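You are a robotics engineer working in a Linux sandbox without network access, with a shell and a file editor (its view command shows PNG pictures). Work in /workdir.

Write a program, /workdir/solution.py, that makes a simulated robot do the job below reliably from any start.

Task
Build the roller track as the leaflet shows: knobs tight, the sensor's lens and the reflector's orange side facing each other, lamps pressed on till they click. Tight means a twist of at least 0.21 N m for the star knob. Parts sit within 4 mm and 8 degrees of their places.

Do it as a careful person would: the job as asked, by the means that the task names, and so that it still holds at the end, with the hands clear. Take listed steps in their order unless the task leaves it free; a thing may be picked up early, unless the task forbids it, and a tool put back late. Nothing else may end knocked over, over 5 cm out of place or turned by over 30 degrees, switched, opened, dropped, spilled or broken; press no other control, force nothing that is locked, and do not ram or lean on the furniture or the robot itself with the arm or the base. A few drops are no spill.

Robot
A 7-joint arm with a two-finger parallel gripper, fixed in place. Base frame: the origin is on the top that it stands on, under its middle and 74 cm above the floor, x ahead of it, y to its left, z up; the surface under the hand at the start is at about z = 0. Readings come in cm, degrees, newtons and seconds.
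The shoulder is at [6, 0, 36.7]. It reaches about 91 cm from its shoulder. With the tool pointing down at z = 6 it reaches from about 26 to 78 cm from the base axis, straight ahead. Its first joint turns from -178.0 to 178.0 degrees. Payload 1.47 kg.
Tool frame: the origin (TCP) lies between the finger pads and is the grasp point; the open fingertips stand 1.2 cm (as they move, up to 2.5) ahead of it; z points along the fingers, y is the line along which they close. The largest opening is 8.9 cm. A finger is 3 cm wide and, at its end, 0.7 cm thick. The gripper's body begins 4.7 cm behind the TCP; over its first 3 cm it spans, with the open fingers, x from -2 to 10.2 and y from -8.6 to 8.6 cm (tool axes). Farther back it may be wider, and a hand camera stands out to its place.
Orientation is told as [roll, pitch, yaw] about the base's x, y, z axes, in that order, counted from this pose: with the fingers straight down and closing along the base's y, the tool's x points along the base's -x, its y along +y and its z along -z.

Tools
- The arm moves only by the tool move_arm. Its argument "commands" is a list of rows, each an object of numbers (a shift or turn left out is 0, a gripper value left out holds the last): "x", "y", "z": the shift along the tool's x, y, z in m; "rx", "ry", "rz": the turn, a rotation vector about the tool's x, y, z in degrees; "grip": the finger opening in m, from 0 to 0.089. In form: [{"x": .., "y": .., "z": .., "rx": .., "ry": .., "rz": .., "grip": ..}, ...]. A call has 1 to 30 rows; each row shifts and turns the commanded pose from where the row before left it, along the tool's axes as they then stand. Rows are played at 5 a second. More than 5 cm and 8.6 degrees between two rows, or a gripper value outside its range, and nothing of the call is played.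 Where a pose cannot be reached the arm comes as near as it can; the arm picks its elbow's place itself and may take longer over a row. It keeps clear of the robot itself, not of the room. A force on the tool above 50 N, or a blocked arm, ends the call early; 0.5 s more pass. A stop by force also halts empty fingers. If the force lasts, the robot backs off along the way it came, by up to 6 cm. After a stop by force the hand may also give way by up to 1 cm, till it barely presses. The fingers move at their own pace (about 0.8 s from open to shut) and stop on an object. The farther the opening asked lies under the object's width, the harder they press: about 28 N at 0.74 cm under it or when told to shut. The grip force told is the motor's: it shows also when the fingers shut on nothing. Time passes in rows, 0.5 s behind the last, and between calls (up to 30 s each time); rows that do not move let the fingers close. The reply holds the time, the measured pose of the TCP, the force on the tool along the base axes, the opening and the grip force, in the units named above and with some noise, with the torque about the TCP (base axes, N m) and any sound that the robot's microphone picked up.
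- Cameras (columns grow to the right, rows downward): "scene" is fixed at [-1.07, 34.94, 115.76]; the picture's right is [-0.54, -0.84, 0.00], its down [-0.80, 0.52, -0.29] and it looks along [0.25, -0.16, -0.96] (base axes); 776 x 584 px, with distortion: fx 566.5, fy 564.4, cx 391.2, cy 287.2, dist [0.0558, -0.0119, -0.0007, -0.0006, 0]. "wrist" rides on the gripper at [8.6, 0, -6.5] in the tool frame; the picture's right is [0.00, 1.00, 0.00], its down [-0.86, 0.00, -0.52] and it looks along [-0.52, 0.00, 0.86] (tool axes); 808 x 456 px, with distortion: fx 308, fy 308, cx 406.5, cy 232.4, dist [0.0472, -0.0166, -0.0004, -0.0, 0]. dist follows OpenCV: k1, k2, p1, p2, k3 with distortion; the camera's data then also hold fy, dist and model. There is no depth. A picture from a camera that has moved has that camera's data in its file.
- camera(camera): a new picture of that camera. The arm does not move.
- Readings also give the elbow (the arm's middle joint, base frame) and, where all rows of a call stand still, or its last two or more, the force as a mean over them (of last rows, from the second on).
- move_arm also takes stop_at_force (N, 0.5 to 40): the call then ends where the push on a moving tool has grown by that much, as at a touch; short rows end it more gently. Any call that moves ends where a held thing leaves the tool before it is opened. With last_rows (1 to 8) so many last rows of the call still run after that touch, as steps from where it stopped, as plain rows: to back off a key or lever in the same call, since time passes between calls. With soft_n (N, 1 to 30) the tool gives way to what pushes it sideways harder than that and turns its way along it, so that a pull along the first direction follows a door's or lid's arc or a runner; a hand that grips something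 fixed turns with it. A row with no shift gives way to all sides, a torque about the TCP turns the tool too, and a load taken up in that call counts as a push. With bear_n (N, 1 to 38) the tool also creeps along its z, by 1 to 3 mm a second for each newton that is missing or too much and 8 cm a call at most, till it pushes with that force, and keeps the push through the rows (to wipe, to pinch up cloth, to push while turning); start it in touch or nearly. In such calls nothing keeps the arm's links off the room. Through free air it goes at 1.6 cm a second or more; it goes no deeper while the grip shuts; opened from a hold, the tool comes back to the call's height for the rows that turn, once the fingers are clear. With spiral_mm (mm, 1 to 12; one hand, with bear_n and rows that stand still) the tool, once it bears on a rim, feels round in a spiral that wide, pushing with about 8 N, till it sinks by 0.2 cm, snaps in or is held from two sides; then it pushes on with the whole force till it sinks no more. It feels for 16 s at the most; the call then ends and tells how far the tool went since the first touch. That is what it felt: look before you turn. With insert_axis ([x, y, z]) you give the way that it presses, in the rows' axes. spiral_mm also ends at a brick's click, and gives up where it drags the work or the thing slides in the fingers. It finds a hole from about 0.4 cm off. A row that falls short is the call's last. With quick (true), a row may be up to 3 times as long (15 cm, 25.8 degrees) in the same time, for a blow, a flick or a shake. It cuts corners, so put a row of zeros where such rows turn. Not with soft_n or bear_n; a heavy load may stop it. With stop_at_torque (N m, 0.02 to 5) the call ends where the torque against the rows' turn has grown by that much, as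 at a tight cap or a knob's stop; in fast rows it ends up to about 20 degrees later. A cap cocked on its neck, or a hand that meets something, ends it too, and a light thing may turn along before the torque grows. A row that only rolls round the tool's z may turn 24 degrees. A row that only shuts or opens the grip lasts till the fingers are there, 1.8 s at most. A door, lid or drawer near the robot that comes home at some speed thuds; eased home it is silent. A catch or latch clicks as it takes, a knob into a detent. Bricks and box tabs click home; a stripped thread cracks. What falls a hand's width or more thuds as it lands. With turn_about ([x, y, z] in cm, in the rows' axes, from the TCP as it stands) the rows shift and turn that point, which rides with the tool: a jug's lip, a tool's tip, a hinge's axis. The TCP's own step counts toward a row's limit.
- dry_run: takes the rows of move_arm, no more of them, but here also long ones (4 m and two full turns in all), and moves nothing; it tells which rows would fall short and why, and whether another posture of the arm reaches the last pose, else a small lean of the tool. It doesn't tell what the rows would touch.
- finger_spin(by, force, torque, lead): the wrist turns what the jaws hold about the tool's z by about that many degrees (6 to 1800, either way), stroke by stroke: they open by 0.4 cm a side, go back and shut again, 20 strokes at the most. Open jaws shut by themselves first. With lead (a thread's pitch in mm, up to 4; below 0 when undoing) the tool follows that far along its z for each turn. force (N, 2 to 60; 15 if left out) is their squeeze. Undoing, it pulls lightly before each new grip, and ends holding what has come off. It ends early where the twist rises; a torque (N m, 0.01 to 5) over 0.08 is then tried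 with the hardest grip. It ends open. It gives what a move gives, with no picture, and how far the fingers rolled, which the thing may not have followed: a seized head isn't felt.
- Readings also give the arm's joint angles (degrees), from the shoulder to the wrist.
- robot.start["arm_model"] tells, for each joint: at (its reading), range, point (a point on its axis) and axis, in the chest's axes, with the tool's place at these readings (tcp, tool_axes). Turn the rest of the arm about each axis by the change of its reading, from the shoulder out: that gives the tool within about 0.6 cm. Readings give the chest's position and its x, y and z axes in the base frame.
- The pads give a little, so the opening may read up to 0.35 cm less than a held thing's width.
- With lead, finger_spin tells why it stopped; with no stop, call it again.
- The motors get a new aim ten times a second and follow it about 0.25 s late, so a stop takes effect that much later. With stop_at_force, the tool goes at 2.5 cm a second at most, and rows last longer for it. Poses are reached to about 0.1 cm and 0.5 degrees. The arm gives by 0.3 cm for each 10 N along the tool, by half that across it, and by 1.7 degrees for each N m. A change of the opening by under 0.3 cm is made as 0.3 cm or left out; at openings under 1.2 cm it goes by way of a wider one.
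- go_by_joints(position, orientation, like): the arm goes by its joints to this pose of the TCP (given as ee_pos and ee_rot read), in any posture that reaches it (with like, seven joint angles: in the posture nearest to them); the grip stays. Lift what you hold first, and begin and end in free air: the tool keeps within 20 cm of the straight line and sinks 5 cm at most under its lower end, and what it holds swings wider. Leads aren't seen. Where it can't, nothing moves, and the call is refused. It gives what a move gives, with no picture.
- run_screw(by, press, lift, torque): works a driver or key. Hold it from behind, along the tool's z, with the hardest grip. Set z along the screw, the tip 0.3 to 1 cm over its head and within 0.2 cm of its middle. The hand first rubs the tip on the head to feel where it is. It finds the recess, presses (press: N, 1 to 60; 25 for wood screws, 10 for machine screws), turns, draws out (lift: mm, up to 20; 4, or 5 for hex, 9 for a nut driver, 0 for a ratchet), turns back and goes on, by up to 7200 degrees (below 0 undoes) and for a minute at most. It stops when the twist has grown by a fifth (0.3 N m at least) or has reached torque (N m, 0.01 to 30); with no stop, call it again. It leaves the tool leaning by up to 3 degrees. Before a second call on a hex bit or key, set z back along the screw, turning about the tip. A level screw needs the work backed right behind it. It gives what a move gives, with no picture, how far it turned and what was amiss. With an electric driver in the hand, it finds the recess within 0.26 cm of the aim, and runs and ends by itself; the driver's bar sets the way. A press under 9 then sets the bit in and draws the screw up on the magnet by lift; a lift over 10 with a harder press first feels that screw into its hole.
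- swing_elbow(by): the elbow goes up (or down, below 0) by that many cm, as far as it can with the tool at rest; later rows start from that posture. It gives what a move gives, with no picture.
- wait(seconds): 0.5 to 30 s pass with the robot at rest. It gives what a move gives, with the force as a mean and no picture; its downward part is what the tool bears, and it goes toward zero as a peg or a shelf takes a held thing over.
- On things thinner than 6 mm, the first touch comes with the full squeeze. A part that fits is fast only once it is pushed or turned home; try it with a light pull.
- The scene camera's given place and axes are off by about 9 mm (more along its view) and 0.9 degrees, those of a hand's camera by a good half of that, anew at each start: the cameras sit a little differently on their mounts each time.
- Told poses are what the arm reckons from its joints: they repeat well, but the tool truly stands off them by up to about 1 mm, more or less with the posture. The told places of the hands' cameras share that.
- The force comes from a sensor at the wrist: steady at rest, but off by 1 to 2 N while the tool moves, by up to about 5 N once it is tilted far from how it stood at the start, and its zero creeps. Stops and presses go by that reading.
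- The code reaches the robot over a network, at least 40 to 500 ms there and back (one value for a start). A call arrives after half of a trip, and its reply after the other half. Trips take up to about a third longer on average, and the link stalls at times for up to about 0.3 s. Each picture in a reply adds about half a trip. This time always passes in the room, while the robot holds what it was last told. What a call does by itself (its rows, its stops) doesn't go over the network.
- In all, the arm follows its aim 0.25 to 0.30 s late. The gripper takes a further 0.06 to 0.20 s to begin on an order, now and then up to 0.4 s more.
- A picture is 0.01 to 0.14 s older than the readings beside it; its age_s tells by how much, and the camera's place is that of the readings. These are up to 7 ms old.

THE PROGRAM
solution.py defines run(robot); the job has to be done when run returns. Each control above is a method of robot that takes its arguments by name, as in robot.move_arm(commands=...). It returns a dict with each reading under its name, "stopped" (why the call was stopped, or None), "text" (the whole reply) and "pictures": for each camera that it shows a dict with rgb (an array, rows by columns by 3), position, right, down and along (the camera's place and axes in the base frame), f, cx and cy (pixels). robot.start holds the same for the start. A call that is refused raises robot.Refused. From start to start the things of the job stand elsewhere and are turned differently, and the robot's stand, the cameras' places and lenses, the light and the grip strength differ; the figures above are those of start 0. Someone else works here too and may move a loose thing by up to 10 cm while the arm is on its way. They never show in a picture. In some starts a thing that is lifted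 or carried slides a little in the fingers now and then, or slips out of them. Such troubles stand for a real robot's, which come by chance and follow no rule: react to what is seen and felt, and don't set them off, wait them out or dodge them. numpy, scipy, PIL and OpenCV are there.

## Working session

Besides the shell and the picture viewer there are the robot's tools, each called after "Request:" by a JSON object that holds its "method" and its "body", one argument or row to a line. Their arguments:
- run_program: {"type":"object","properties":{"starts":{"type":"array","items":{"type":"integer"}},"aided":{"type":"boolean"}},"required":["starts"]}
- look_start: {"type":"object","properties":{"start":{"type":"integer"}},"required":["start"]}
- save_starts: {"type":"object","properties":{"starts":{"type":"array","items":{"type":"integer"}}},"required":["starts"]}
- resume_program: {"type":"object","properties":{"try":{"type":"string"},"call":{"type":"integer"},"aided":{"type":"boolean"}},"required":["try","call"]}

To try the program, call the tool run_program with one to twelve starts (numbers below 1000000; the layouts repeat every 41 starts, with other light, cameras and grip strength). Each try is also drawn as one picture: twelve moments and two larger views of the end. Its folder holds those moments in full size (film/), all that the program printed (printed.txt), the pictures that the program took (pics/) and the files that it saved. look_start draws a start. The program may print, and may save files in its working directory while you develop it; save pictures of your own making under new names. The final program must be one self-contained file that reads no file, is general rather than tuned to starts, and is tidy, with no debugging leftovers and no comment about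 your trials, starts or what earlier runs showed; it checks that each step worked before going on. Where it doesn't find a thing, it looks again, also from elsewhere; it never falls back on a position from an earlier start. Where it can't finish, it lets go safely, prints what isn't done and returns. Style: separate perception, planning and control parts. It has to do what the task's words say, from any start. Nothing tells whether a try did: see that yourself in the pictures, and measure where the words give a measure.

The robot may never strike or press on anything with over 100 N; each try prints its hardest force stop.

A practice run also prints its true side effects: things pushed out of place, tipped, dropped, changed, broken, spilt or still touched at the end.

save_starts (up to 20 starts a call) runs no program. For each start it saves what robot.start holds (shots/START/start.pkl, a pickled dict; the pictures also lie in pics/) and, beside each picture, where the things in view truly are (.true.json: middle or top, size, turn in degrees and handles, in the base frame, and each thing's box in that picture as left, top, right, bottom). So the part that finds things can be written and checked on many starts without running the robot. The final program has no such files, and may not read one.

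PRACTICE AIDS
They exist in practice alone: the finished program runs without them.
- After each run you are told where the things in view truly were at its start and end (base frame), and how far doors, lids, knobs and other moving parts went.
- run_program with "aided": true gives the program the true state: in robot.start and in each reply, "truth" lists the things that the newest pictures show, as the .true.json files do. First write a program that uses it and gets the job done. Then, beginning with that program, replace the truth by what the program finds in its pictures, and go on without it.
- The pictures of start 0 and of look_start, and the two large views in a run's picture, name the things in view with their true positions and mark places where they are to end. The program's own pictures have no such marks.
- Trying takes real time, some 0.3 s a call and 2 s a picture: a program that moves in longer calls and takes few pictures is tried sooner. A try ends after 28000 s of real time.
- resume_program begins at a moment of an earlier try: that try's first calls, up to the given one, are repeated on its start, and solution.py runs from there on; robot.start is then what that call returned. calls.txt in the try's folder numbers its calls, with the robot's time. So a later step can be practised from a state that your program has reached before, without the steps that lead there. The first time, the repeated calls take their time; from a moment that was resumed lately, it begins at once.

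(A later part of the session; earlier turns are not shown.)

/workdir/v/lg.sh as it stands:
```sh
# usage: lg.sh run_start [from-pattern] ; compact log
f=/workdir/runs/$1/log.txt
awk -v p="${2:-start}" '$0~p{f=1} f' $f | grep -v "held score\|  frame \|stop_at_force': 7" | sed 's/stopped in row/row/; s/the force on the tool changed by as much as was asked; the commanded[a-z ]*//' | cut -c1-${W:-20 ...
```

Request:
{"method": "run_program", "body": {
  "starts": [8,10,11,13,14,15,17,18],
  "aided": true
}}

```text
start 8: the program ran to its end; ended at 2070 s after 871 calls; force stops 0; side effects: none; picture: runs/034_start8/film.png
truly, at the start (base frame, cm): steel roller middle [9.3, 60.0, 1.2], turned 37.0 degrees; steel roller middle [23.6, 56.7, 2.4], turned -2.0 degrees; steel roller middle [32.0, 56.4, 2.4], turned -2.0 degrees; steel roller middle [36.2, 56.2, 2.4], turned -2.0 degrees; steel roller middle [44.6, 56.0, 2.4], turned -2.0 degrees; steel roller middle [60.4, 55.6, 1.2], turned 7.0 degrees; brake roller middle [27.8, 56.5, 2.4], turned -2.0 degrees; brake roller middle [40.4, 56.1, 2.4], turned -2.0 degrees; end stop middle [52.2, 55.7, 4.3], turned -2.0 degrees; guide rail middle [33.2, -6.1, 1.2], turned 4.0 degrees; guide rail middle [37.1, -13.0, 1.2], turned -1.0 degrees; parcel sensor middle [25.3, -36.3, 4.0], turned -156.0 degrees; reflector middle [52.0, -27.4, 4.0], turned -158.0 degrees; star knob middle [45.8, -34.9, 1.5], turned 28.0 degrees; star knob middle [16.1, -29.9, 1.5], turned 157.0 degrees; star knob middle [52.1, -19.6, 1.5], turned -13.0 degrees
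truly, at the end (base frame, cm): steel roller middle [32.5, 18.4, 5.3], turned -90.0 degrees; steel roller middle [32.3, 27.6, 5.3], turned -90.0 degrees; steel roller middle [32.3, 36.9, 5.3], turned -90.0 degrees; steel roller middle [32.3, 32.2, 5.3], turned -90.0 degrees; steel roller middle [33.3, 22.6, 4.2], turned 106.0 degrees; steel roller middle [31.9, 23.0, 6.3], turned -45.0 degrees; brake roller middle [-3.5, 37.1, 1.2], turned 0.0 degrees; brake roller middle [5.5, 46.0, 1.2], turned 30.0 degrees; end stop middle [52.2, 55.7, 4.3], turned -2.0 degrees; guide rail middle [33.2, -6.1, 1.2], turned 4.0 degrees; guide rail middle [37.1, -13.0, 1.2], turned -1.0 degrees; parcel sensor middle [25.3, -36.3, 4.0], turned -156.0 degrees; reflector middle [52.0, -27.4, 4.0], turned -158.0 degrees; star knob middle [45.8, -34.9, 1.5], turned 28.0 degrees; star knob middle [16.1, -29.9, 1.5], turned 157.0 degrees; star knob middle [12.0, -26.9, 1.5], turned 161.0 degrees
Looking again: the steel roller slipped out of the fingers.
Looking again: the steel roller is not where it was.
Looking again: the steel roller slipped out of the fingers.
Looking again: the steel roller does not go in.
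Looking again: the steel roller did not get to its place.
Looking again: the steel roller did not get to its place.
Looking again: the steel roller was left where the hand was.
Looking again: the steel roller did not get to its place.
Not done: roller 6, roller 7, roller 8, end stop, far guide rail, near guide rail, star knob 1, star knob 2, star knob 3, star knob 4, reflector, sensor, green lamp, red lamp.

start 10: the program ran to its end; ended at 2782 s after 1125 calls; force stops 0; side effects: none; picture: runs/034_start10/film.png
truly, at the start (base frame, cm): steel roller middle [3.5, 39.3, 1.2], turned 35.0 degrees; steel roller middle [16.6, 46.6, 2.4], turned -7.0 degrees; steel roller middle [32.6, 27.4, 1.2], turned -91.0 degrees; steel roller middle [29.2, 45.1, 2.4], turned -7.0 degrees; steel roller middle [37.5, 44.2, 2.4], turned -7.0 degrees; steel roller middle [58.8, 48.0, 1.2], turned -4.0 degrees; brake roller middle [6.2, 54.0, 1.7], turned -132.0 degrees; brake roller middle [33.3, 44.7, 2.4], turned -7.0 degrees; end stop middle [45.0, 43.3, 4.3], turned -7.0 degrees; guide rail middle [30.4, -16.4, 1.2], turned -1.0 degrees; guide rail middle [36.1, -22.8, 1.2], turned 0.0 degrees; parcel sensor middle [52.5, -42.2, 4.0], turned -26.0 degrees; reflector middle [20.0, -34.9, 4.0], turned 34.0 degrees; star knob middle [27.7, -9.2, 1.5], turned 44.0 degrees; star knob middle [37.9, -36.6, 2.7], turned 156.0 degrees; star knob middle [50.0, -3.1, 1.5], turned -107.0 degrees
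truly, at the end (base frame, cm): steel roller middle [32.6, 8.5, 5.3], turned -90.0 degrees; steel roller middle [32.6, 13.0, 5.3], turned -90.0 degrees; steel roller middle [32.5, 26.8, 5.3], turned -90.0 degrees; steel roller middle [32.5, 17.6, 5.3], turned -90.0 degrees; steel roller middle [32.6, 22.2, 5.3], turned -90.0 degrees; steel roller middle [32.6, 3.9, 5.3], turned -90.0 degrees; brake roller middle [32.5, -5.4, 5.3], turned 90.0 degrees; brake roller middle [32.6, -0.8, 5.3], turned -90.0 degrees; end stop middle [32.6, -9.6, 6.5], turned -90.0 degrees; guide rail middle [42.0, 10.7, 7.4], turned 90.0 degrees; guide rail middle [23.0, 10.7, 7.4], turned -90.0 degrees; parcel sensor middle [19.9, 5.1, 8.2], turned 90.0 degrees; reflector middle [45.0, 5.0, 8.2], turned -90.0 degrees; star knob middle [42.5, -2.8, 8.4], turned -161.0 degrees; star knob middle [22.5, 24.2, 8.4], turned 93.0 degrees; star knob middle [42.5, 24.2, 8.4], turned -167.0 degrees
Looking again: the star knob slipped out of the fingers.
Looking again: the reflector is not where it was.
Looking again: the reflector does not sit as it should.
Looking again: the reflector does not sit as it should.
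Looking again: the reflector does not sit as it should.
Looking again: the reflector does not sit as it should.
Not done: reflector.

start 11: the program ran to its end; ended at 2316 s after 849 calls; force stops 0; side effects: none; picture: runs/034_start11/film.png
truly, at the start (base frame, cm): steel roller middle [11.3, 45.3, 1.2], turned 5.0 degrees; steel roller middle [23.2, 43.5, 2.4], turned 0.0 degrees; steel roller middle [31.6, 43.5, 2.4], turned 0.0 degrees; steel roller middle [35.8, 43.5, 2.4], turned 0.0 degrees; steel roller middle [44.2, 43.5, 2.4], turned 0.0 degrees; steel roller middle [48.4, 43.5, 2.4], turned 0.0 degrees; brake roller middle [27.4, 43.5, 2.4], turned 0.0 degrees; brake roller middle [56.6, 41.9, 1.2], turned 20.0 degrees; end stop middle [51.8, 43.5, 4.3], turned 0.0 degrees; guide rail middle [30.1, -15.9, 1.2], turned 5.0 degrees; guide rail middle [39.4, -23.8, 1.2], turned -1.0 degrees; parcel sensor middle [26.3, -33.6, 5.2], turned 164.0 degrees; reflector middle [19.6, -36.4, 5.2], turned 53.0 degrees; star knob middle [56.4, -30.8, 1.5], turned -41.0 degrees; star knob middle [21.6, -43.6, 1.5], turned -153.0 degrees; star knob middle [32.1, -0.2, 1.5], turned 24.0 degrees
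truly, at the end (base frame, cm): steel roller middle [32.5, 3.9, 5.3], turned -90.0 degrees; steel roller middle [32.5, 17.6, 5.3], turned -90.0 degrees; steel roller middle [32.5, 26.9, 5.3], turned -90.0 degrees; steel roller middle [32.5, 22.2, 5.3], turned -90.0 degrees; steel roller middle [32.5, 13.0, 5.3], turned -90.0 degrees; steel roller middle [32.5, 8.5, 5.3], turned -90.0 degrees; brake roller middle [32.6, -0.8, 5.3], turned -90.0 degrees; brake roller middle [32.6, -5.3, 5.3], turned 90.0 degrees; end stop middle [32.5, -9.5, 6.5], turned -90.0 degrees; guide rail middle [42.0, 10.7, 7.4], turned 90.0 degrees; guide rail middle [23.0, 10.8, 7.4], turned -90.0 degrees; parcel sensor middle [20.0, 5.0, 8.2], turned 90.0 degrees; reflector middle [45.0, 5.1, 8.2], turned -90.0 degrees; star knob middle [42.5, 24.2, 8.4], turned -52.0 degrees; star knob middle [22.5, 24.2, 8.4], turned 157.0 degrees; star knob middle [22.5, -2.8, 8.4], turned -25.0 degrees
Looking again: the brake roller slipped out of the fingers.
Looking again: the brake roller is not where it was.
Looking again: the end stop does not go in.
Looking again: the end stop was left where the hand was.
Looking again: the end stop does not go in.
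Looking again: the end stop was left where the hand was.
The roller track is built.

start 13: the program ran to its end; ended at 1772 s after 667 calls; force stops 0; side effects: none; picture: runs/034_start13/film.png
truly, at the start (base frame, cm): steel roller middle [6.0, 43.9, 1.7], turned -135.0 degrees; steel roller middle [15.8, 45.3, 2.4], turned 1.0 degrees; steel roller middle [24.2, 45.4, 2.4], turned 1.0 degrees; steel roller middle [28.4, 45.4, 2.4], turned 1.0 degrees; steel roller middle [36.8, 45.5, 2.4], turned 1.0 degrees; steel roller middle [58.7, 48.4, 1.2], turned -161.0 degrees; brake roller middle [20.0, 45.3, 2.4], turned 1.0 degrees; brake roller middle [32.6, 45.5, 2.4], turned 1.0 degrees; end stop middle [44.4, 45.6, 4.3], turned 1.0 degrees; guide rail middle [39.3, -15.7, 1.2], turned 5.0 degrees; guide rail middle [36.3, -22.7, 1.2], turned 0.0 degrees; parcel sensor middle [15.2, -35.9, 4.0], turned 167.0 degrees; reflector middle [29.3, -33.7, 5.2], turned 32.0 degrees; star knob middle [36.8, -36.5, 2.7], turned 52.0 degrees; star knob middle [20.0, -26.3, 1.5], turned 92.0 degrees; star knob middle [35.0, 0.2, 1.5], turned 86.0 degrees
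truly, at the end (base frame, cm): steel roller middle [32.5, 8.4, 5.3], turned 90.0 degrees; steel roller middle [32.5, 13.0, 5.3], turned -90.0 degrees; steel roller middle [32.5, 17.6, 5.3], turned -90.0 degrees; steel roller middle [32.4, 26.8, 5.3], turned -90.0 degrees; steel roller middle [32.5, 22.2, 5.3], turned -90.0 degrees; steel roller middle [32.5, 3.9, 5.3], turned 90.0 degrees; brake roller middle [32.5, -5.3, 5.3], turned -90.0 degrees; brake roller middle [32.5, -0.8, 5.3], turned -90.0 degrees; end stop middle [32.4, -9.5, 6.5], turned -90.0 degrees; guide rail middle [42.1, 10.9, 7.4], turned 90.0 degrees; guide rail middle [47.5, -21.0, 1.2], turned 0.0 degrees; parcel sensor middle [15.2, -35.9, 4.0], turned 167.0 degrees; reflector middle [29.3, -33.7, 5.2], turned 32.0 degrees; star knob middle [36.8, -36.5, 2.7], turned 52.0 degrees; star knob middle [20.0, -26.3, 1.5], turned 92.0 degrees; star knob middle [10.3, -41.5, 1.5], turned -149.0 degrees
Looking again: the guide rail slipped out of the fingers.
Looking again: the guide rail is not where it was.
Looking again: the guide rail does not sit as it should.
Not done: end stop, near guide rail, star knob 1, star knob 2, star knob 3, star knob 4, reflector, sensor, green lamp, red lamp.

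start 14: the program ran to its end; ended at 2732 s after 1168 calls; force stops 0; side effects: none; picture: runs/034_start14/film.png
truly, at the start (base frame, cm): steel roller middle [19.5, 46.8, 2.4], turned -2.0 degrees; steel roller middle [31.4, 30.6, 1.2], turned -90.0 degrees; steel roller middle [32.1, 46.3, 2.4], turned -2.0 degrees; steel roller middle [36.3, 46.2, 2.4], turned -2.0 degrees; steel roller middle [44.7, 45.9, 2.4], turned -2.0 degrees; steel roller middle [60.6, 47.1, 1.2], turned 15.0 degrees; brake roller middle [10.8, 42.1, 1.2], turned 3.0 degrees; brake roller middle [40.5, 46.0, 2.4], turned -2.0 degrees; end stop middle [52.3, 45.6, 4.3], turned -2.0 degrees; guide rail middle [31.1, -16.3, 1.2], turned 4.0 degrees; guide rail middle [35.5, -22.9, 1.2], turned 0.0 degrees; parcel sensor middle [9.9, -48.2, 1.0], turned 55.0 degrees; reflector middle [48.4, -41.3, 4.0], turned -149.0 degrees; star knob middle [52.1, -34.3, 1.3], turned 2.0 degrees; star knob middle [21.1, -41.8, 1.5], turned 52.0 degrees; star knob middle [28.2, -28.3, 2.7], turned 133.0 degrees
truly, at the end (base frame, cm): steel roller middle [32.6, 8.4, 5.3], turned -90.0 degrees; steel roller middle [32.6, 26.8, 5.3], turned -90.0 degrees; steel roller middle [32.6, 22.2, 5.3], turned -90.0 degrees; steel roller middle [32.6, 17.5, 5.3], turned -90.0 degrees; steel roller middle [32.6, 13.0, 5.3], turned -90.0 degrees; steel roller middle [32.6, 3.7, 5.3], turned -90.0 degrees; brake roller middle [32.7, -0.8, 5.3], turned -90.0 degrees; brake roller middle [32.6, -5.4, 5.3], turned -90.0 degrees; end stop middle [32.6, -9.5, 6.5], turned -90.0 degrees; guide rail middle [42.0, 10.7, 7.4], turned 90.0 degrees; guide rail middle [23.0, 10.6, 7.4], turned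 -90.0 degrees; parcel sensor middle [19.9, 5.0, 8.2], turned 90.0 degrees; reflector middle [45.0, 5.0, 8.2], turned -90.0 degrees; star knob middle [42.5, -2.8, 8.4], turned 25.0 degrees; star knob middle [22.5, -2.8, 8.4], turned 159.0 degrees; star knob middle [42.5, 24.2, 8.4], turned 7.0 degrees
Looking again: the star knob is not where it was.
Looking again: the red lamp slipped out of the fingers.
Looking again: the reflector is not where it was.
Looking again: the reflector is not where it was.
Looking again: the reflector does not sit as it should.
Looking again: the reflector does not sit as it should.
Looking again: the reflector does not sit as it should.
Looking again: the reflector does not sit as it should.
Not done: reflector.

start 15: the program ran to its end; ended at 2772 s after 1042 calls; force stops 0; side effects: none; picture: runs/034_start15/film.png
truly, at the start (base frame, cm): steel roller middle [23.3, 52.8, 2.4], turned 13.0 degrees; steel roller middle [27.4, 53.8, 2.4], turned 13.0 degrees; steel roller middle [35.6, 55.7, 2.4], turned 13.0 degrees; steel roller middle [39.7, 56.7, 2.4], turned 13.0 degrees; steel roller middle [47.9, 58.6, 2.4], turned 13.0 degrees; steel roller middle [51.9, 59.6, 2.4], turned 13.0 degrees; brake roller middle [8.1, 47.2, 1.2], turned 35.0 degrees; brake roller middle [43.8, 57.7, 2.4], turned 13.0 degrees; end stop middle [55.3, 60.4, 4.3], turned 13.0 degrees; guide rail middle [34.4, -7.2, 1.2], turned 1.0 degrees; guide rail middle [35.5, -12.9, 1.2], turned 0.0 degrees; parcel sensor middle [45.4, -34.0, 4.0], turned 122.0 degrees; reflector middle [42.3, -30.6, 4.0], turned -179.0 degrees; star knob middle [38.6, -34.5, 1.5], turned 31.0 degrees; star knob middle [48.1, -18.6, 2.7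], turned -156.0 degrees; star knob middle [29.5, -32.7, 1.5], turned 121.0 degrees
truly, at the end (base frame, cm): steel roller middle [32.4, 32.3, 5.3], turned -90.0 degrees; steel roller middle [32.3, 36.8, 5.3], turned -90.0 degrees; steel roller middle [32.3, 27.7, 5.3], turned -90.0 degrees; steel roller middle [32.5, 23.1, 5.3], turned -90.0 degrees; steel roller middle [32.5, 18.5, 5.3], turned -90.0 degrees; steel roller middle [32.5, 13.9, 5.3], turned -90.0 degrees; brake roller middle [32.5, 9.3, 5.3], turned -90.0 degrees; brake roller middle [32.3, 4.6, 5.3], turned -90.0 degrees; end stop middle [32.3, 0.5, 6.5], turned 90.0 degrees; guide rail middle [42.0, 20.7, 7.4], turned 90.0 degrees; guide rail middle [23.1, 20.7, 7.4], turned -90.0 degrees; parcel sensor middle [20.0, 15.1, 8.2], turned 90.0 degrees; reflector middle [45.0, 15.0, 8.2], turned -90.0 degrees; star knob middle [22.5, 7.2, 8.4], turned -85.0 degrees; star knob middle [42.5, 7.2, 8.4], turned -179.0 degrees; star knob middle [22.5, 34.2, 8.4], turned -135.0 degrees
Looking again: the guide rail does not sit as it should.
Looking again: the steel roller is not where it was.
Looking again: the sensor slipped out of the fingers.
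Looking again: the sensor is not where it was.
Looking again: the sensor does not sit as it should.
Looking again: the sensor does not sit as it should.
Not done: red lamp.

start 17: the program ran to its end; ended at 2752 s after 1116 calls; force stops 0; side effects: none; picture: runs/034_start17/film.png
truly, at the start (base frame, cm): steel roller middle [2.5, 44.3, 1.2], turned 90.0 degrees; steel roller middle [16.8, 46.5, 2.4], turned -9.0 degrees; steel roller middle [25.1, 45.1, 2.4], turned -9.0 degrees; steel roller middle [59.5, 48.1, 1.2], turned -159.0 degrees; steel roller middle [37.5, 43.2, 2.4], turned -9.0 degrees; steel roller middle [41.7, 42.5, 2.4], turned -9.0 degrees; brake roller middle [20.9, 45.8, 2.4], turned -9.0 degrees; brake roller middle [33.4, 43.8, 2.4], turned -9.0 degrees; end stop middle [45.0, 42.0, 4.3], turned -9.0 degrees; guide rail middle [43.5, -17.0, 1.2], turned 0.0 degrees; guide rail middle [35.5, -22.9, 1.2], turned 0.0 degrees; reflector middle [33.6, -30.2, 5.2], turned -105.0 degrees; star knob middle [32.3, -10.8, 1.5], turned 10.0 degrees; star knob middle [51.9, -35.0, 1.5], turned 19.0 degrees; star knob middle [53.6, -29.0, 1.5], turned -75.0 degrees; signal lamp middle [47.3, -45.6, 2.1], turned 23.0 degrees
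truly, at the end (base frame, cm): steel roller middle [32.5, 8.4, 5.3], turned 90.0 degrees; steel roller middle [32.5, 13.0, 5.3], turned -90.0 degrees; steel roller middle [32.5, 17.6, 5.3], turned -90.0 degrees; steel roller middle [32.5, 3.8, 5.3], turned 90.0 degrees; steel roller middle [32.6, 26.8, 5.3], turned -90.0 degrees; steel roller middle [32.5, 22.2, 5.3], turned -90.0 degrees; brake roller middle [32.5, -5.4, 5.3], turned -90.0 degrees; brake roller middle [32.6, -0.7, 5.3], turned -90.0 degrees; end stop middle [32.5, -9.5, 6.5], turned -90.0 degrees; guide rail middle [42.0, 10.8, 7.4], turned 90.0 degrees; guide rail middle [23.0, 10.8, 7.4], turned -90.0 degrees; parcel sensor middle [19.9, 5.0, 8.2], turned 90.0 degrees; reflector middle [45.1, 5.1, 8.2], turned 90.0 degrees; star knob middle [42.5, 24.2, 8.4], turned 18.0 degrees; star knob middle [22.5, -2.8, 8.4], turned -1.0 degrees; star knob middle [42.5, -2.8, 8.4], turned -64.0 degrees
Looking again: the fingers did not close on the star knob.
Looking again: the green lamp slipped out of the fingers.
Looking again: the reflector is not where it was.
Looking again: the reflector does not sit as it should.
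Looking again: the reflector does not sit as it should.
Looking again: the reflector is not where it was.
Looking again: the reflector is not where it was.
Looking again: the reflector does not sit as it should.
Looking again: the reflector is not where it was.
Looking again: the reflector is not where it was.
Looking again: the reflector is not where it was.
Not done: reflector.

start 18: the program ran to its end; ended at 2349 s after 854 calls; force stops 0; side effects: none; picture: runs/034_start18/film.png
truly, at the start (base frame, cm): steel roller middle [9.1, 43.9, 1.2], turned 134.0 degrees; steel roller middle [23.2, 43.5, 2.4], turned 0.0 degrees; steel roller middle [31.6, 43.5, 2.4], turned 0.0 degrees; steel roller middle [35.8, 43.5, 2.4], turned 0.0 degrees; steel roller middle [44.2, 43.5, 2.4], turned 0.0 degrees; steel roller middle [57.7, 46.9, 1.2], turned -13.0 degrees; brake roller middle [27.4, 43.5, 2.4], turned 0.0 degrees; brake roller middle [40.0, 43.5, 2.4], turned 0.0 degrees; end stop middle [51.8, 43.5, 4.3], turned 0.0 degrees; guide rail middle [43.8, -16.1, 1.2], turned 1.0 degrees; guide rail middle [35.0, -22.0, 1.2], turned 0.0 degrees; parcel sensor middle [45.4, -41.8, 4.0], turned -45.0 degrees; reflector middle [8.9, -32.7, 4.0], turned -80.0 degrees; star knob middle [28.5, -9.8, 1.5], turned 139.0 degrees; signal lamp middle [21.1, -46.3, 2.1], turned -119.0 degrees; signal lamp middle [51.2, -43.2, 2.0], turned -57.0 degrees
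truly, at the end (base frame, cm): steel roller middle [32.5, 8.4, 5.3], turned 90.0 degrees; steel roller middle [32.6, 17.6, 5.3], turned -90.0 degrees; steel roller middle [32.6, 26.8, 5.3], turned -90.0 degrees; steel roller middle [32.5, 22.2, 5.3], turned -90.0 degrees; steel roller middle [32.5, 13.0, 5.3], turned -90.0 degrees; steel roller middle [32.5, 3.9, 5.3], turned -90.0 degrees; brake roller middle [32.5, -5.3, 5.3], turned -90.0 degrees; brake roller middle [32.6, -0.8, 5.3], turned -90.0 degrees; end stop middle [32.5, -9.6, 6.5], turned -90.0 degrees; guide rail middle [42.1, 10.7, 7.4], turned 90.0 degrees; guide rail middle [23.0, 10.7, 7.4], turned -90.0 degrees; parcel sensor middle [45.4, -41.8, 4.0], turned -45.0 degrees; reflector middle [48.0, -1.2, 0.6], turned 161.0 degrees; star knob middle [42.5, -2.8, 8.4], turned 178.0 degrees; star knob middle [42.5, 24.2, 8.4], turned 11.0 degrees; star knob middle [22.5, -2.8, 8.4], turned -16.0 degrees
Looking again: the star knob does not sit as it should.
Looking again: the camera did not get to where it can see.
Looking again: the star knob is not where it was.
Looking again: the reflector slipped out of the fingers.
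Looking again: the reflector is not where it was.
Not done: reflector, sensor, green lamp, red lamp.
```

```bash
cd /workdir; W=260 bash v/lg.sh 034_start10 "ADVANCE reflector" | head -90
```

```text
  1851 #638  ADVANCE reflector
  1851 #638   MOVE reflector at [-12.6 -44.    4. ] -> reflector lean 0,0 cost 0.0,0.0,1.5 op 5.0,5.0 ways 2
  1860 #644    refit approach reflector score 0.41 moved [0.01 0.38] err [-0.05 -0.07 -0.  ]
  1867 #646    grasped w 3.19
  1892 #659    lowered, above 0.04
  1898 #662    refit leave reflector score 0.39 moved [0.02 0.27] err [-0.06  0.06  0.  ]
  1898 #662  ADVANCE sensor
  1898 #662   MOVE sensor at [ 19.9 -51.3   4. ] -> sensor lean 0,0 cost 0.0,3.1,1.5 op 3.8,3.8 ways 2
  1905 #666    refit approach sensor score 0.52 moved [0.01 3.65] err [-0.04 -0.09  0.  ]
  1911 #668    grasped w 2.0
  1937 #682    lowered, above 0.27
  1943 #685    refit leave sensor score 0.53 moved [0.03 0.09] err [ 0.15 -0.04  0.01]
  1943 #685  ADVANCE green lamp
  1943 #685   MOVE green lamp at [-11.5 -51.6   2. ] -> green lamp lean 0,0 cost 0.0,0.0,0.0 op 5.5,5.5 ways 2
  1952 #691    refit approach green lamp score 0.87 moved [0.02 0.49] err [ 0.   -0.04 -0.07]
  1958 #693    grasped w 3.67
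  1980 #705    lowered, above 0.06
  1983 #706        move_arm {'bear_n': 28, 'soft_n': 3} [13.73  6.03 14.39] w 3.67 F [-0.3, -0.4, 25.0] None ['heard: snap'] [] 98, 2.11, 64.29] joints allow a turn about the tool's z of: [180.0, -220.0] chest position: [0.0, 0.01, 36.71] chest axes: [[1.0, 0.
  1989 #709    refit leave green lamp score 0.54 moved [0.08 0.44] 
  1989 #709  ADVANCE red lamp
  1989 #709   MOVE red lamp at [  6.2 -38.4   3. ] -> red lamp lean 0,0 cost 0.0,0.0,0.0 op 5.5,5.5 ways 2
  1994 #713    refit approach red lamp score 0.65 moved [0.03 0.55] 
  2001 #715    grasped w 3.72
  2021 #725    lowered, above 0.15
  2023 #726        move_arm {'bear_n': 28, 'soft_n': 3} [13.81  6.06 17.77] w 3.72 F [-3.7, -0.7, 27.4] None ['heard: snap'] [] .31, 2.8, 65.41] joints allow a turn about the tool's z of: [180.0, -180.0] chest position: [0.0, 0.01, 36.71] chest axes: [[1.0, 0.
  2029 #729    refit leave red lamp score 0.71 moved [0.12 0.7 ] 
  2029 #729   look_again [] [0. 0. 6.]
  2054 #746    DISPLACED ['reflector']
  2054 #746    search 5 views cpu 0.9 [('reflector', [12.6, -4.0, 8.1], 1.0, 0.66)]  []
  2054 #746  ADVANCE reflector
  2054 #746   MOVE reflector at [12.6 -4.   8.1] -> reflector lean 0,0 cost 0.0,1.5,0.0 op 5.0,5.0 ways 2
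  2070 #752    refit approach reflector score 0.12 moved [0.04 0.56] err [ 0.06  0.07 -0.05]
  2070 #752  SETBACK the reflector is not where it was [('reflector', array([12.6, -4. ,  8.1]))]
  2070 #752   look_again ['reflector'] [12.64 -3.95  8.14]
  2094 #769    search 5 views cpu 1.05 [('reflector', [12.6, -3.9, 8.2], 1.0, 0.62)]  []
  2094 #769  ADVANCE reflector
  2094 #769   look_again [] [0. 0. 6.]
  2117 #785    DISPLACED ['reflector']
  2117 #785    search 5 views cpu 0.87 [('reflector', [12.7, -4.0, 8.2], 1.0, 0.65)]  []
  2117 #785  ADVANCE reflector
  2117 #785   MOVE reflector at [12.7 -4.   8.2] -> reflector lean 1,0 cost 0.0,1.5,0.0 op 5.0,5.0 ways 2
  2133 #791    refit approach reflector score 0.12 moved [0.07 0.77] err [ 0.06  0.1  -0.03]
  2140 #793    grasped w 3.19
  2163 #805    lowered, above 0.14
  2168 #808    refit leave reflector score 0.09 moved [0.05 0.13] err [ 0.04 -0.01  0.01]
  2168 #808  SETBACK the reflector does not sit as it should [('reflector', array([12.5, -4. ,  8.2]))]
  2168 #808   look_again ['reflector'] [12.53 -4.    8.21]
  2189 #821    search 5 views cpu 7.1 [('reflector', [12.6, -4.0, 8.2], 1.0, 0.52)]  []
  2189 #821    search 5 views cpu 8.49 [('reflector', [12.6, -4.0, 8.2], 1.0, 0.52)]  []
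  2189 #821  ADVANCE reflector
  2189 #821   MOVE reflector at [12.6 -4.   8.2] -> reflector lean 0,0 cost 0.0,1.5,0.0 op 5.0,5.0 ways 2
  2219 #829    refit approach reflector score 0.36 moved [0.02 0.14] err [ 0.06  0.04 -0.04]
  2226 #831    grasped w 3.19
  2249 #843    lowered, above -0.02
  2255 #846    refit leave reflector score 0.41 moved [0.02 0.17] err [ 0.03 -0.07  0.02]
  2255 #846   look_again [] [0. 0. 6.]
  2281 #864    DISPLACED ['reflector']
  2281 #864    search 5 views cpu 0.92 [('reflector', [12.6, -3.9, 8.1], 1.0, 0.64)]  []
  2281 #864  ADVANCE reflector
  2281 #864   MOVE reflector at [12.6 -3.9  8.1] -> reflector lean 0,0 cost 0.0,1.5,0.0 op 5.0,5.0 ways 2
  2296 #870    refit approach reflector score 0.16 moved [0.03 0.29] err [ 0.05 -0.02 -0.05]
  2303 #872    grasped w 3.19
  2326 #884    lowered, above 0.23
  2331 #887    refit leave reflector score 0.1 moved [0.06 0.1 ] err [-0.03 -0.1   0.01]
  2331 #887  SETBACK the reflector does not sit as it should [('reflector', array([12.6, -4. ,  8.2]))]
  2331 #887   look_again ['reflector'] [12.57 -3.99  8.21]
  2352 #900    search 5 views cpu 7.18 [('reflector', [12.6, -4.0, 8.2], 1.0, 0.54)]  []
  2352 #900    search 5 views cpu 9.69 [('reflector', [12.6, -4.0, 8.2], 1.0, 0.54)]  []
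  2352 #900  ADVANCE reflector
  2352 #900   MOVE reflector at [12.6 -4.   8.2] -> reflector lean 1,0 cost 0.0,0.0,1.5 op 5.0,5.0 ways 2
  2377 #905    refit approach reflector score 0.39 moved [0.03 0.42] err [ 0.03 -0.09 -0.04]
  2384 #907    grasped w 3.19
  2406 #919    lowered, above 0.03
  2412 #922    refit leave reflector score 0.48 moved [0.01 0.29] err [-0.08  0.05  0.  ]
  2412 #922   look_again [] [0. 0. 6.]
  2434 #938     REFUSED go_by_joints it found no way there; nothing moved [  5. -26. -24. 160. -75. -11.   3.] [ -31.  -29.  -33.  160. -147.  -66.   54.] [24. -0. 34.]
  2436 #939     REFUSED go_by_joints it found no way there; nothing moved [ -28.  -29.    4.  151. -111.  -27.   46.] [ -31.  -29.  -33.  160. -147.  -66.   54.] [24. -0. 34.]
  2441 #942     REFUSED go_by_joints it found no way there; nothing moved [ -23.  -36.  -34.  155. -149.  -67.   66.] [ -31.  -29.  -33.  160. -147.  -66.   54.] [24. -0. 34.]
  2443 #944    DISPLACED ['reflector']
  2443 #944    search 5 views cpu 0.91 [('reflector', [12.7, -4.0, 8.2], 1.0, 0.66)]  []
  2443 #944  ADVANCE reflector
  2443 #944   MOVE reflector at [12.7 -4.   8.2] -> reflector lean 1,0 cost 0.0,1.5,0.0 op 5.0,5.0 ways 2
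  2459 #950    refit approach reflector score 0.12 moved [0.06 0.14] err [ 0.05  0.06 -0.01]
  2466 #952    grasped w 3.19
  2488 #964    lowered, above 0.23
  2494 #967    refit leave reflector score 0.1 moved [0.04 0.17] err [-0.06 -0.09  0.02]
  2494 #967  SETBACK the reflector does not sit as it should [('reflector', array([12.5, -4. ,  8.2]))]
  2494 #967   look_again ['reflector'] [12.54 -3.98  8.21]
  2514 #980    search 5 views cpu 7.01 [('reflector', [12.6, -4.0, 8.2], 1.0, 0.53)]  []
  2514 #980    search 5 views cpu 9.47 [('reflector', [12.6, -4.0, 8.2], 1.0, 0.54)]  []
```

```bash
cd /workdir && W=260 bash v/lg.sh 034_start14 "FAULT" | head -70; echo; W=230 bash v/lg.sh 034_start17 "FAULT" | head -70
```

```text
  1749 #655    FAULT injected red lamp [16.57  0.68 25.88]
  1750 #656        move_arm {} [16.61  0.64 25.88] w 5.68 F [0.3, 0.4, 0.3] None ['heard: thud'] [] 
  1753 #658  SETBACK the red lamp slipped out of the fingers []
  1754 #659   look_again ['red lamp'] [16.6   0.64  2.  ]
  1768 #671    search 5 views cpu 1.46 [('red lamp', [16.6, 0.5, 1.8], 1.0, 0.71)]  []
  1768 #671  ADVANCE red lamp
  1768 #671   MOVE red lamp at [16.6  0.5  1.8] -> [-27.  36.   0.] lean 10,10 cost 3.5,1.5,0.2 op 5.5,5.5 ways 2
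  1783 #676    refit approach red lamp score 0.43 moved [0.01 0.08] 
  1789 #678    grasped w 3.73
  1809 #691    lowered, above 0.25
  1814 #694    refit leave red lamp score 0.48 moved [0.1  0.08] 
  1814 #694  ADVANCE red lamp
  1814 #694   MOVE red lamp at [-27.   35.9   1.8] -> red lamp lean 0,0 cost 0.0,0.0,0.0 op 5.5,5.5 ways 2
  1816 #697    refit approach red lamp score 0.72 moved [0.04 0.51] 
  1822 #699    grasped w 3.73
  1840 #709    lowered, above 0.13
  1843 #710        move_arm {'bear_n': 28, 'soft_n': 3} [13.66  5.94 17.84] w 3.73 F [-3.5, -0.5, 27.0] None ['heard: snap'] [] 1, 2.91, 65.4] joints allow a turn about the tool's z of: [180.0, -180.0] chest position: [0.01, -0.01, 36.69] chest axes: [[1.0, 0.
  1848 #713    refit leave red lamp score 0.68 moved [0.08 0.44] 
  1848 #713   look_again [] [0. 0. 6.]
  1870 #730    DISPLACED ['reflector']
  1870 #730    search 5 views cpu 6.69 [('reflector', [12.5, -4.0, 8.2], 1.0, 0.59)]  []
  1870 #730    search 5 views cpu 9.44 [('reflector', [12.5, -4.0, 8.2], 1.0, 0.59)]  []
  1870 #730  ADVANCE reflector
  1870 #730   MOVE reflector at [12.5 -4.   8.2] -> reflector lean 0,0 cost 0.0,1.5,0.0 op 5.0,5.0 ways 2
  1899 #736    refit approach reflector score 0.17 moved [0.02 0.08] err [ 0.04  0.08 -0.04]
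  1899 #736  SETBACK the reflector is not where it was [('reflector', array([12.5, -4. ,  8.2]))]
  1899 #736   look_again ['reflector'] [12.51 -4.    8.16]
  1920 #753    search 5 views cpu 8.0 [('reflector', [12.5, -4.0, 8.2], 1.0, 0.58)]  []
  1920 #753    search 5 views cpu 6.09 [('reflector', [-8.2, 22.8, 2.3], -0.26, 0.63, 'front?')]  []
  1920 #753  ADVANCE reflector
  1920 #753   planned True cpu 7.65
  1920 #753   MOVE reflector at [-8.2 22.8  2.3] -> [-27.  36.   8.] lean 62,20 cost 6.5,14.4,0.9 op 1.7,2.8 ways 2
  1954 #760    refit approach reflector score 0.02 moved [0.1  0.37] 
  1954 #760  SETBACK the reflector is not where it was [('reflector', array([-8.2, 22.8,  2.3]))]
  1954 #760   look_again ['reflector'] [-8.15 22.81  2.31]
  1969 #771    search 4 views cpu 12.24 [] MISSING ['reflector']
  1969 #771    search 4 views cpu 17.07 [] MISSING ['reflector']
  1969 #771  SURVEY
  2022 #797    search 12 views cpu 1.07 [('reflector', [12.5, -3.9, 8.2], 1.0, 0.57, 'front?')]  []
  2022 #797   look_again ['reflector'] [12.52 -3.93  8.19]
  2049 #812    search 17 views cpu 9.76 [('reflector', [12.5, -4.0, 8.2], 1.0, 0.6, 'front?')]  []
  2049 #812    search 12 views cpu 0.71 []  []
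  2049 #812  ADVANCE reflector
  2049 #812   look_again [] [0. 0. 6.]
  2078 #828     REFUSED go_by_joints it found no way there; nothing moved [ -25.  -30.  -15.  158. -105.  -36.   19.] [ -34.  -28.  -30.  160. -145.  -67.   52.] [24. -0. 34.]
  2081 #830     REFUSED go_by_joints it found no way there; nothing moved [ -17.  -16.  -57.  135. -128.  -68.   39.] [ -34.  -28.  -30.  160. -145.  -67.   52.] [24. -0. 34.]
  2081 #830     REFUSED go_by_joints it found no way there; nothing moved [ -17.  -16.  -57.  135. -128.  -68.   39.] [ -34.  -28.  -30.  160. -145.  -67.   52.] [24. -0. 34.]
  2081 #830     REFUSED go_by_joints it found no way there; nothing moved [ -17.  -16.  -57.  135. -128.  -68.   39.] [ -34.  -28.  -30.  160. -145.  -67.   52.] [24. -0. 34.]
  2098 #836     REFUSED go_by_joints it found no way there; nothing moved [ -34.  -25.  -23.  153. -109.  -33.   20.] [ -34.  -28.  -30.  160. -145.  -67.   52.] [24. -0. 34.]
  2101 #838     REFUSED go_by_joints it found no way there; nothing moved [ -19.  -14.  -59.  134. -131.  -67.   41.] [ -34.  -28.  -30.  160. -145.  -67.   52.] [24. -0. 34.]
  2101 #838     REFUSED go_by_joints it found no way there; nothing moved [ -19.  -14.  -59.  134. -131.  -67.   41.] [ -34.  -28.  -30.  160. -145.  -67.   52.] [24. -0. 34.]
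  2102 #839     REFUSED go_by_joints it found no way there; nothing moved [ -28.  -21.  -43.  147. -138.  -67.   46.] [ -34.  -28.  -30.  160. -145.  -67.   52.] [24. -0. 34.]
  2108 #841    DISPLACED ['reflector']
  2108 #841    search 5 views cpu 6.92 [('reflector', [12.5, -4.0, 8.2], 1.0, 0.53)]  []
  2108 #841    search 5 views cpu 9.96 [('reflector', [12.5, -4.0, 8.2], 1.0, 0.53)]  []
  2108 #841  ADVANCE reflector
  2108 #841   MOVE reflector at [12.5 -4.   8.2] -> reflector lean 0,0 cost 0.0,1.5,0.0 op 5.0,5.0 ways 2
  2139 #847    refit approach reflector score 0.18 moved [0.08 0.66] err [ 0.06  0.11 -0.04]
  2144 #849    grasped w 3.2
  2165 #861    lowered, above 0.31
  2170 #864    refit leave reflector score 0.12 moved [0.12 0.19] err [ 0.06 -0.01  0.01]
  2170 #864  SETBACK the reflector does not sit as it should [('reflector', array([12.5, -4.1,  8.2]))]
  2170 #864   look_again ['reflector'] [12.52 -4.07  8.21]
  2188 #877    search 5 views cpu 8.15 [('reflector', [12.6, -4.0, 8.2], 1.0, 0.55)]  []
  2188 #877    search 5 views cpu 10.89 [('reflector', [12.6, -4.0, 8.1], 1.0, 0.55)]  []
  2188 #877  ADVANCE reflector
  2188 #877   MOVE reflector at [12.6 -4.   8.1] -> reflector lean 0,0 cost 0.0,0.0,1.5 op 5.0,5.0 ways 2
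  2214 #882    refit approach reflector score 0.34 moved [0.03 0.38] err [ 0.11  0.01 -0.05]
  2220 #884    grasped w 3.2
  2241 #896    lowered, above -0.03

  1719 #621    FAULT injected green lamp [ 19.68 -29.94  19.72]
  1720 #622        move_arm {} [ 19.69 -29.95  19.7 ] w 5.64 F [1.1, 0.6, 0.9] None ['heard: thud'] [] 
  1723 #624  SETBACK the green lamp slipped out of the fingers []
  1725 #625   look_again ['green lamp'] [ 19.68 -29.95   2.  ]
  1738 #637    search 5 views cpu 0.9 [('green lamp', [19.8, -29.8, 2.0], 1.0, 0.84)]  []
  1738 #637  ADVANCE green lamp
  1738 #637   MOVE green lamp at [ 19.8 -29.8   2. ] -> green lamp lean 0,0 cost 0.0,0.0,0.0 op 5.5,5.5 ways 2
  1744 #641    refit approach green lamp score 0.84 moved [0.06 0.43] err [ 0.06 -0.09 -0.08]
  1750 #643    grasped w 3.63
  1768 #653    lowered, above 0.07
  1770 #654        move_arm {'bear_n': 28, 'soft_n': 3} [13.75  6.   14.44] w 3.63 F [-0.8, 0.0, 26.7] None ['heard: snap'] [] 89, 2.0, 64.29] joints allow a turn about the tool's z of: [180.0, -220.0] chest position: [-0.02, 0.01
  1777 #657    refit leave green lamp score 0.57 moved [0.03 0.48] 
  1777 #657  ADVANCE red lamp
  1777 #657   MOVE red lamp at [  5.4 -49.4   1.8] -> red lamp lean 0,0 cost 0.0,0.1,0.0 op 4.9,5.5 ways 2
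  1782 #661    refit approach red lamp score 0.73 moved [0.06 0.47] 
  1789 #663    grasped w 3.69
  1809 #675    lowered, above 0.15
  1811 #676        move_arm {'bear_n': 28, 'soft_n': 3} [13.72  6.01 17.82] w 3.69 F [-2.5, 0.1, 26.8] None ['heard: snap'] [] .5, 2.9, 65.38] joints allow a turn about the tool's z of: [180.0, -180.0] chest position: [-0.02, 0.01
  1818 #679    refit leave red lamp score 0.72 moved [0.07 0.56] 
  1818 #679   look_again [] [0. 0. 6.]
  1840 #696    DISPLACED ['reflector']
  1840 #696    search 5 views cpu 7.17 [('reflector', [12.5, -4.0, 8.2], 1.0, 0.58)]  []
  1840 #696    search 5 views cpu 10.46 [('reflector', [12.5, -4.0, 8.2], 1.0, 0.58)]  []
  1840 #696  ADVANCE reflector
  1840 #696   MOVE reflector at [12.5 -4.   8.2] -> reflector lean 1,0 cost 0.0,1.5,0.0 op 5.0,5.0 ways 2
  1872 #702    refit approach reflector score 0.09 moved [0.09 0.49] err [-0.04  0.04 -0.01]
  1872 #702  SETBACK the reflector is not where it was [('reflector', array([12.5, -4. ,  8.2]))]
  1872 #702   look_again ['reflector'] [12.53 -4.03  8.19]
  1894 #719    search 5 views cpu 7.2 [('reflector', [12.5, -4.0, 8.2], 1.0, 0.54)]  []
  1894 #719    search 5 views cpu 9.31 [('reflector', [12.5, -4.0, 8.2], 1.0, 0.54)]  []
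  1894 #719  ADVANCE reflector
  1894 #719   look_again [] [0. 0. 6.]
  1930 #735    DISPLACED ['reflector']
  1930 #735    search 5 views cpu 6.77 [('reflector', [12.5, -4.0, 8.2], 1.0, 0.6)]  []
  1930 #735    search 5 views cpu 10.22 [('reflector', [12.5, -4.0, 8.2], 1.0, 0.6)]  []
  1930 #735  ADVANCE reflector
  1930 #735   MOVE reflector at [12.5 -4.   8.2] -> reflector lean 1,0 cost 0.0,1.5,0.0 op 5.0,5.0 ways 2
  1960 #741    refit approach reflector score 0.08 moved [0.1 0.9] err [-0.06  0.03  0.01]
  1966 #743    grasped w 3.21
  1988 #755    lowered, above 0.26
  1993 #758    refit leave reflector score 0.1 moved [0.04 0.22] err [-0.08 -0.03  0.01]
  1993 #758  SETBACK the reflector does not sit as it should [('reflector', array([12.5, -4. ,  8.2]))]
  1993 #758   look_again ['reflector'] [12.51 -3.98  8.21]
  2011 #771    search 5 views cpu 7.43 [('reflector', [12.6, -4.0, 8.2], 1.0, 0.51)]  []
  2011 #771    search 5 views cpu 9.42 [('reflector', [12.6, -4.0, 8.2], 1.0, 0.5)]  []
  2011 #771  ADVANCE reflector
  2011 #771   MOVE reflector at [12.6 -4.   8.2] -> reflector lean 0,0 cost 0.0,0.0,1.5 op 5.0,5.0 ways 2
  2036 #776    refit approach reflector score 0.35 moved [0.01 0.35] err [-0.02 -0.04 -0.03]
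  2042 #778    grasped w 3.21
  2063 #790    lowered, above 0.02
  2068 #793    refit leave reflector score 0.33 moved [0.06 0.46] err [-0.05  0.04 -0.  ]
  2068 #793   look_again [] [0. 0. 6.]
  2088 #809     REFUSED go_by_joints it found no way there; nothing moved [  4. -26. -23. 160. -74. -12.   3.] [ -31.  -29.  -33.  160. -147.  -66.   54.] [24. -0. 34.]
  2090 #810     REFUSED go_by_joints it found no way there; nothing moved [ -32.  -29.    6.  152. -108.  -29.   43.] [ -31.  -29.  -33.  160. -147.  -66.   54.] [24. -0. 34.]
  2094 #813     REFUSED go_by_joints it found no way there; nothing moved [ -23.  -36.  -34.  156. -149.  -67.   66.] [ -31.  -29.  -33.  160. -147.  -66.   54.] [24. -0. 34.]
  2095 #815    DISPLACED ['reflector']
  2095 #815    search 5 views cpu 0.94 [('reflector', [12.6, -4.0, 8.2], 1.0, 0.67)]  []
  2095 #815  ADVANCE reflector
  2095 #815   MOVE reflector at [12.6 -4.   8.2] -> reflector lean 1,0 cost 0.0,1.5,0.0 op 5.0,5.0 ways 2
  2111 #821    refit approach reflector score 0.07 moved [0.09 0.54] err [-0.04  0.07 -0.02]
  2117 #823    grasped w 3.21
  2138 #835    lowered, above 0.18
  2143 #838    refit leave reflector score 0.1 moved [0.07 0.6 ] err [-0.06  0.03  0.01]
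  2143 #838  SETBACK the reflector does not sit as it should [('reflector', array([12.5, -4. ,  8.2]))]
  2143 #838   look_again ['reflector'] [12.52 -4.02  8.21]
  2162 #851    search 5 views cpu 8.02 [('reflector', [-14.7, 21.7, 4.0], 1.0, 0.32)]  []
  2162 #851    search 5 views cpu 10.12 [('reflector', [-15.0, 9.4, 3.2], 0.1, 0.54, 'front?')]  []
  2162 #851  ADVANCE reflector
  2162 #851   MOVE SHOVE top=False reflector at [-15.    9.4   3.2] by [-0.4  6.   0. ] lean 20 cost 3.5
  2202 #857    refit approach reflector score 0.08 moved [0.53 4.24] 
```

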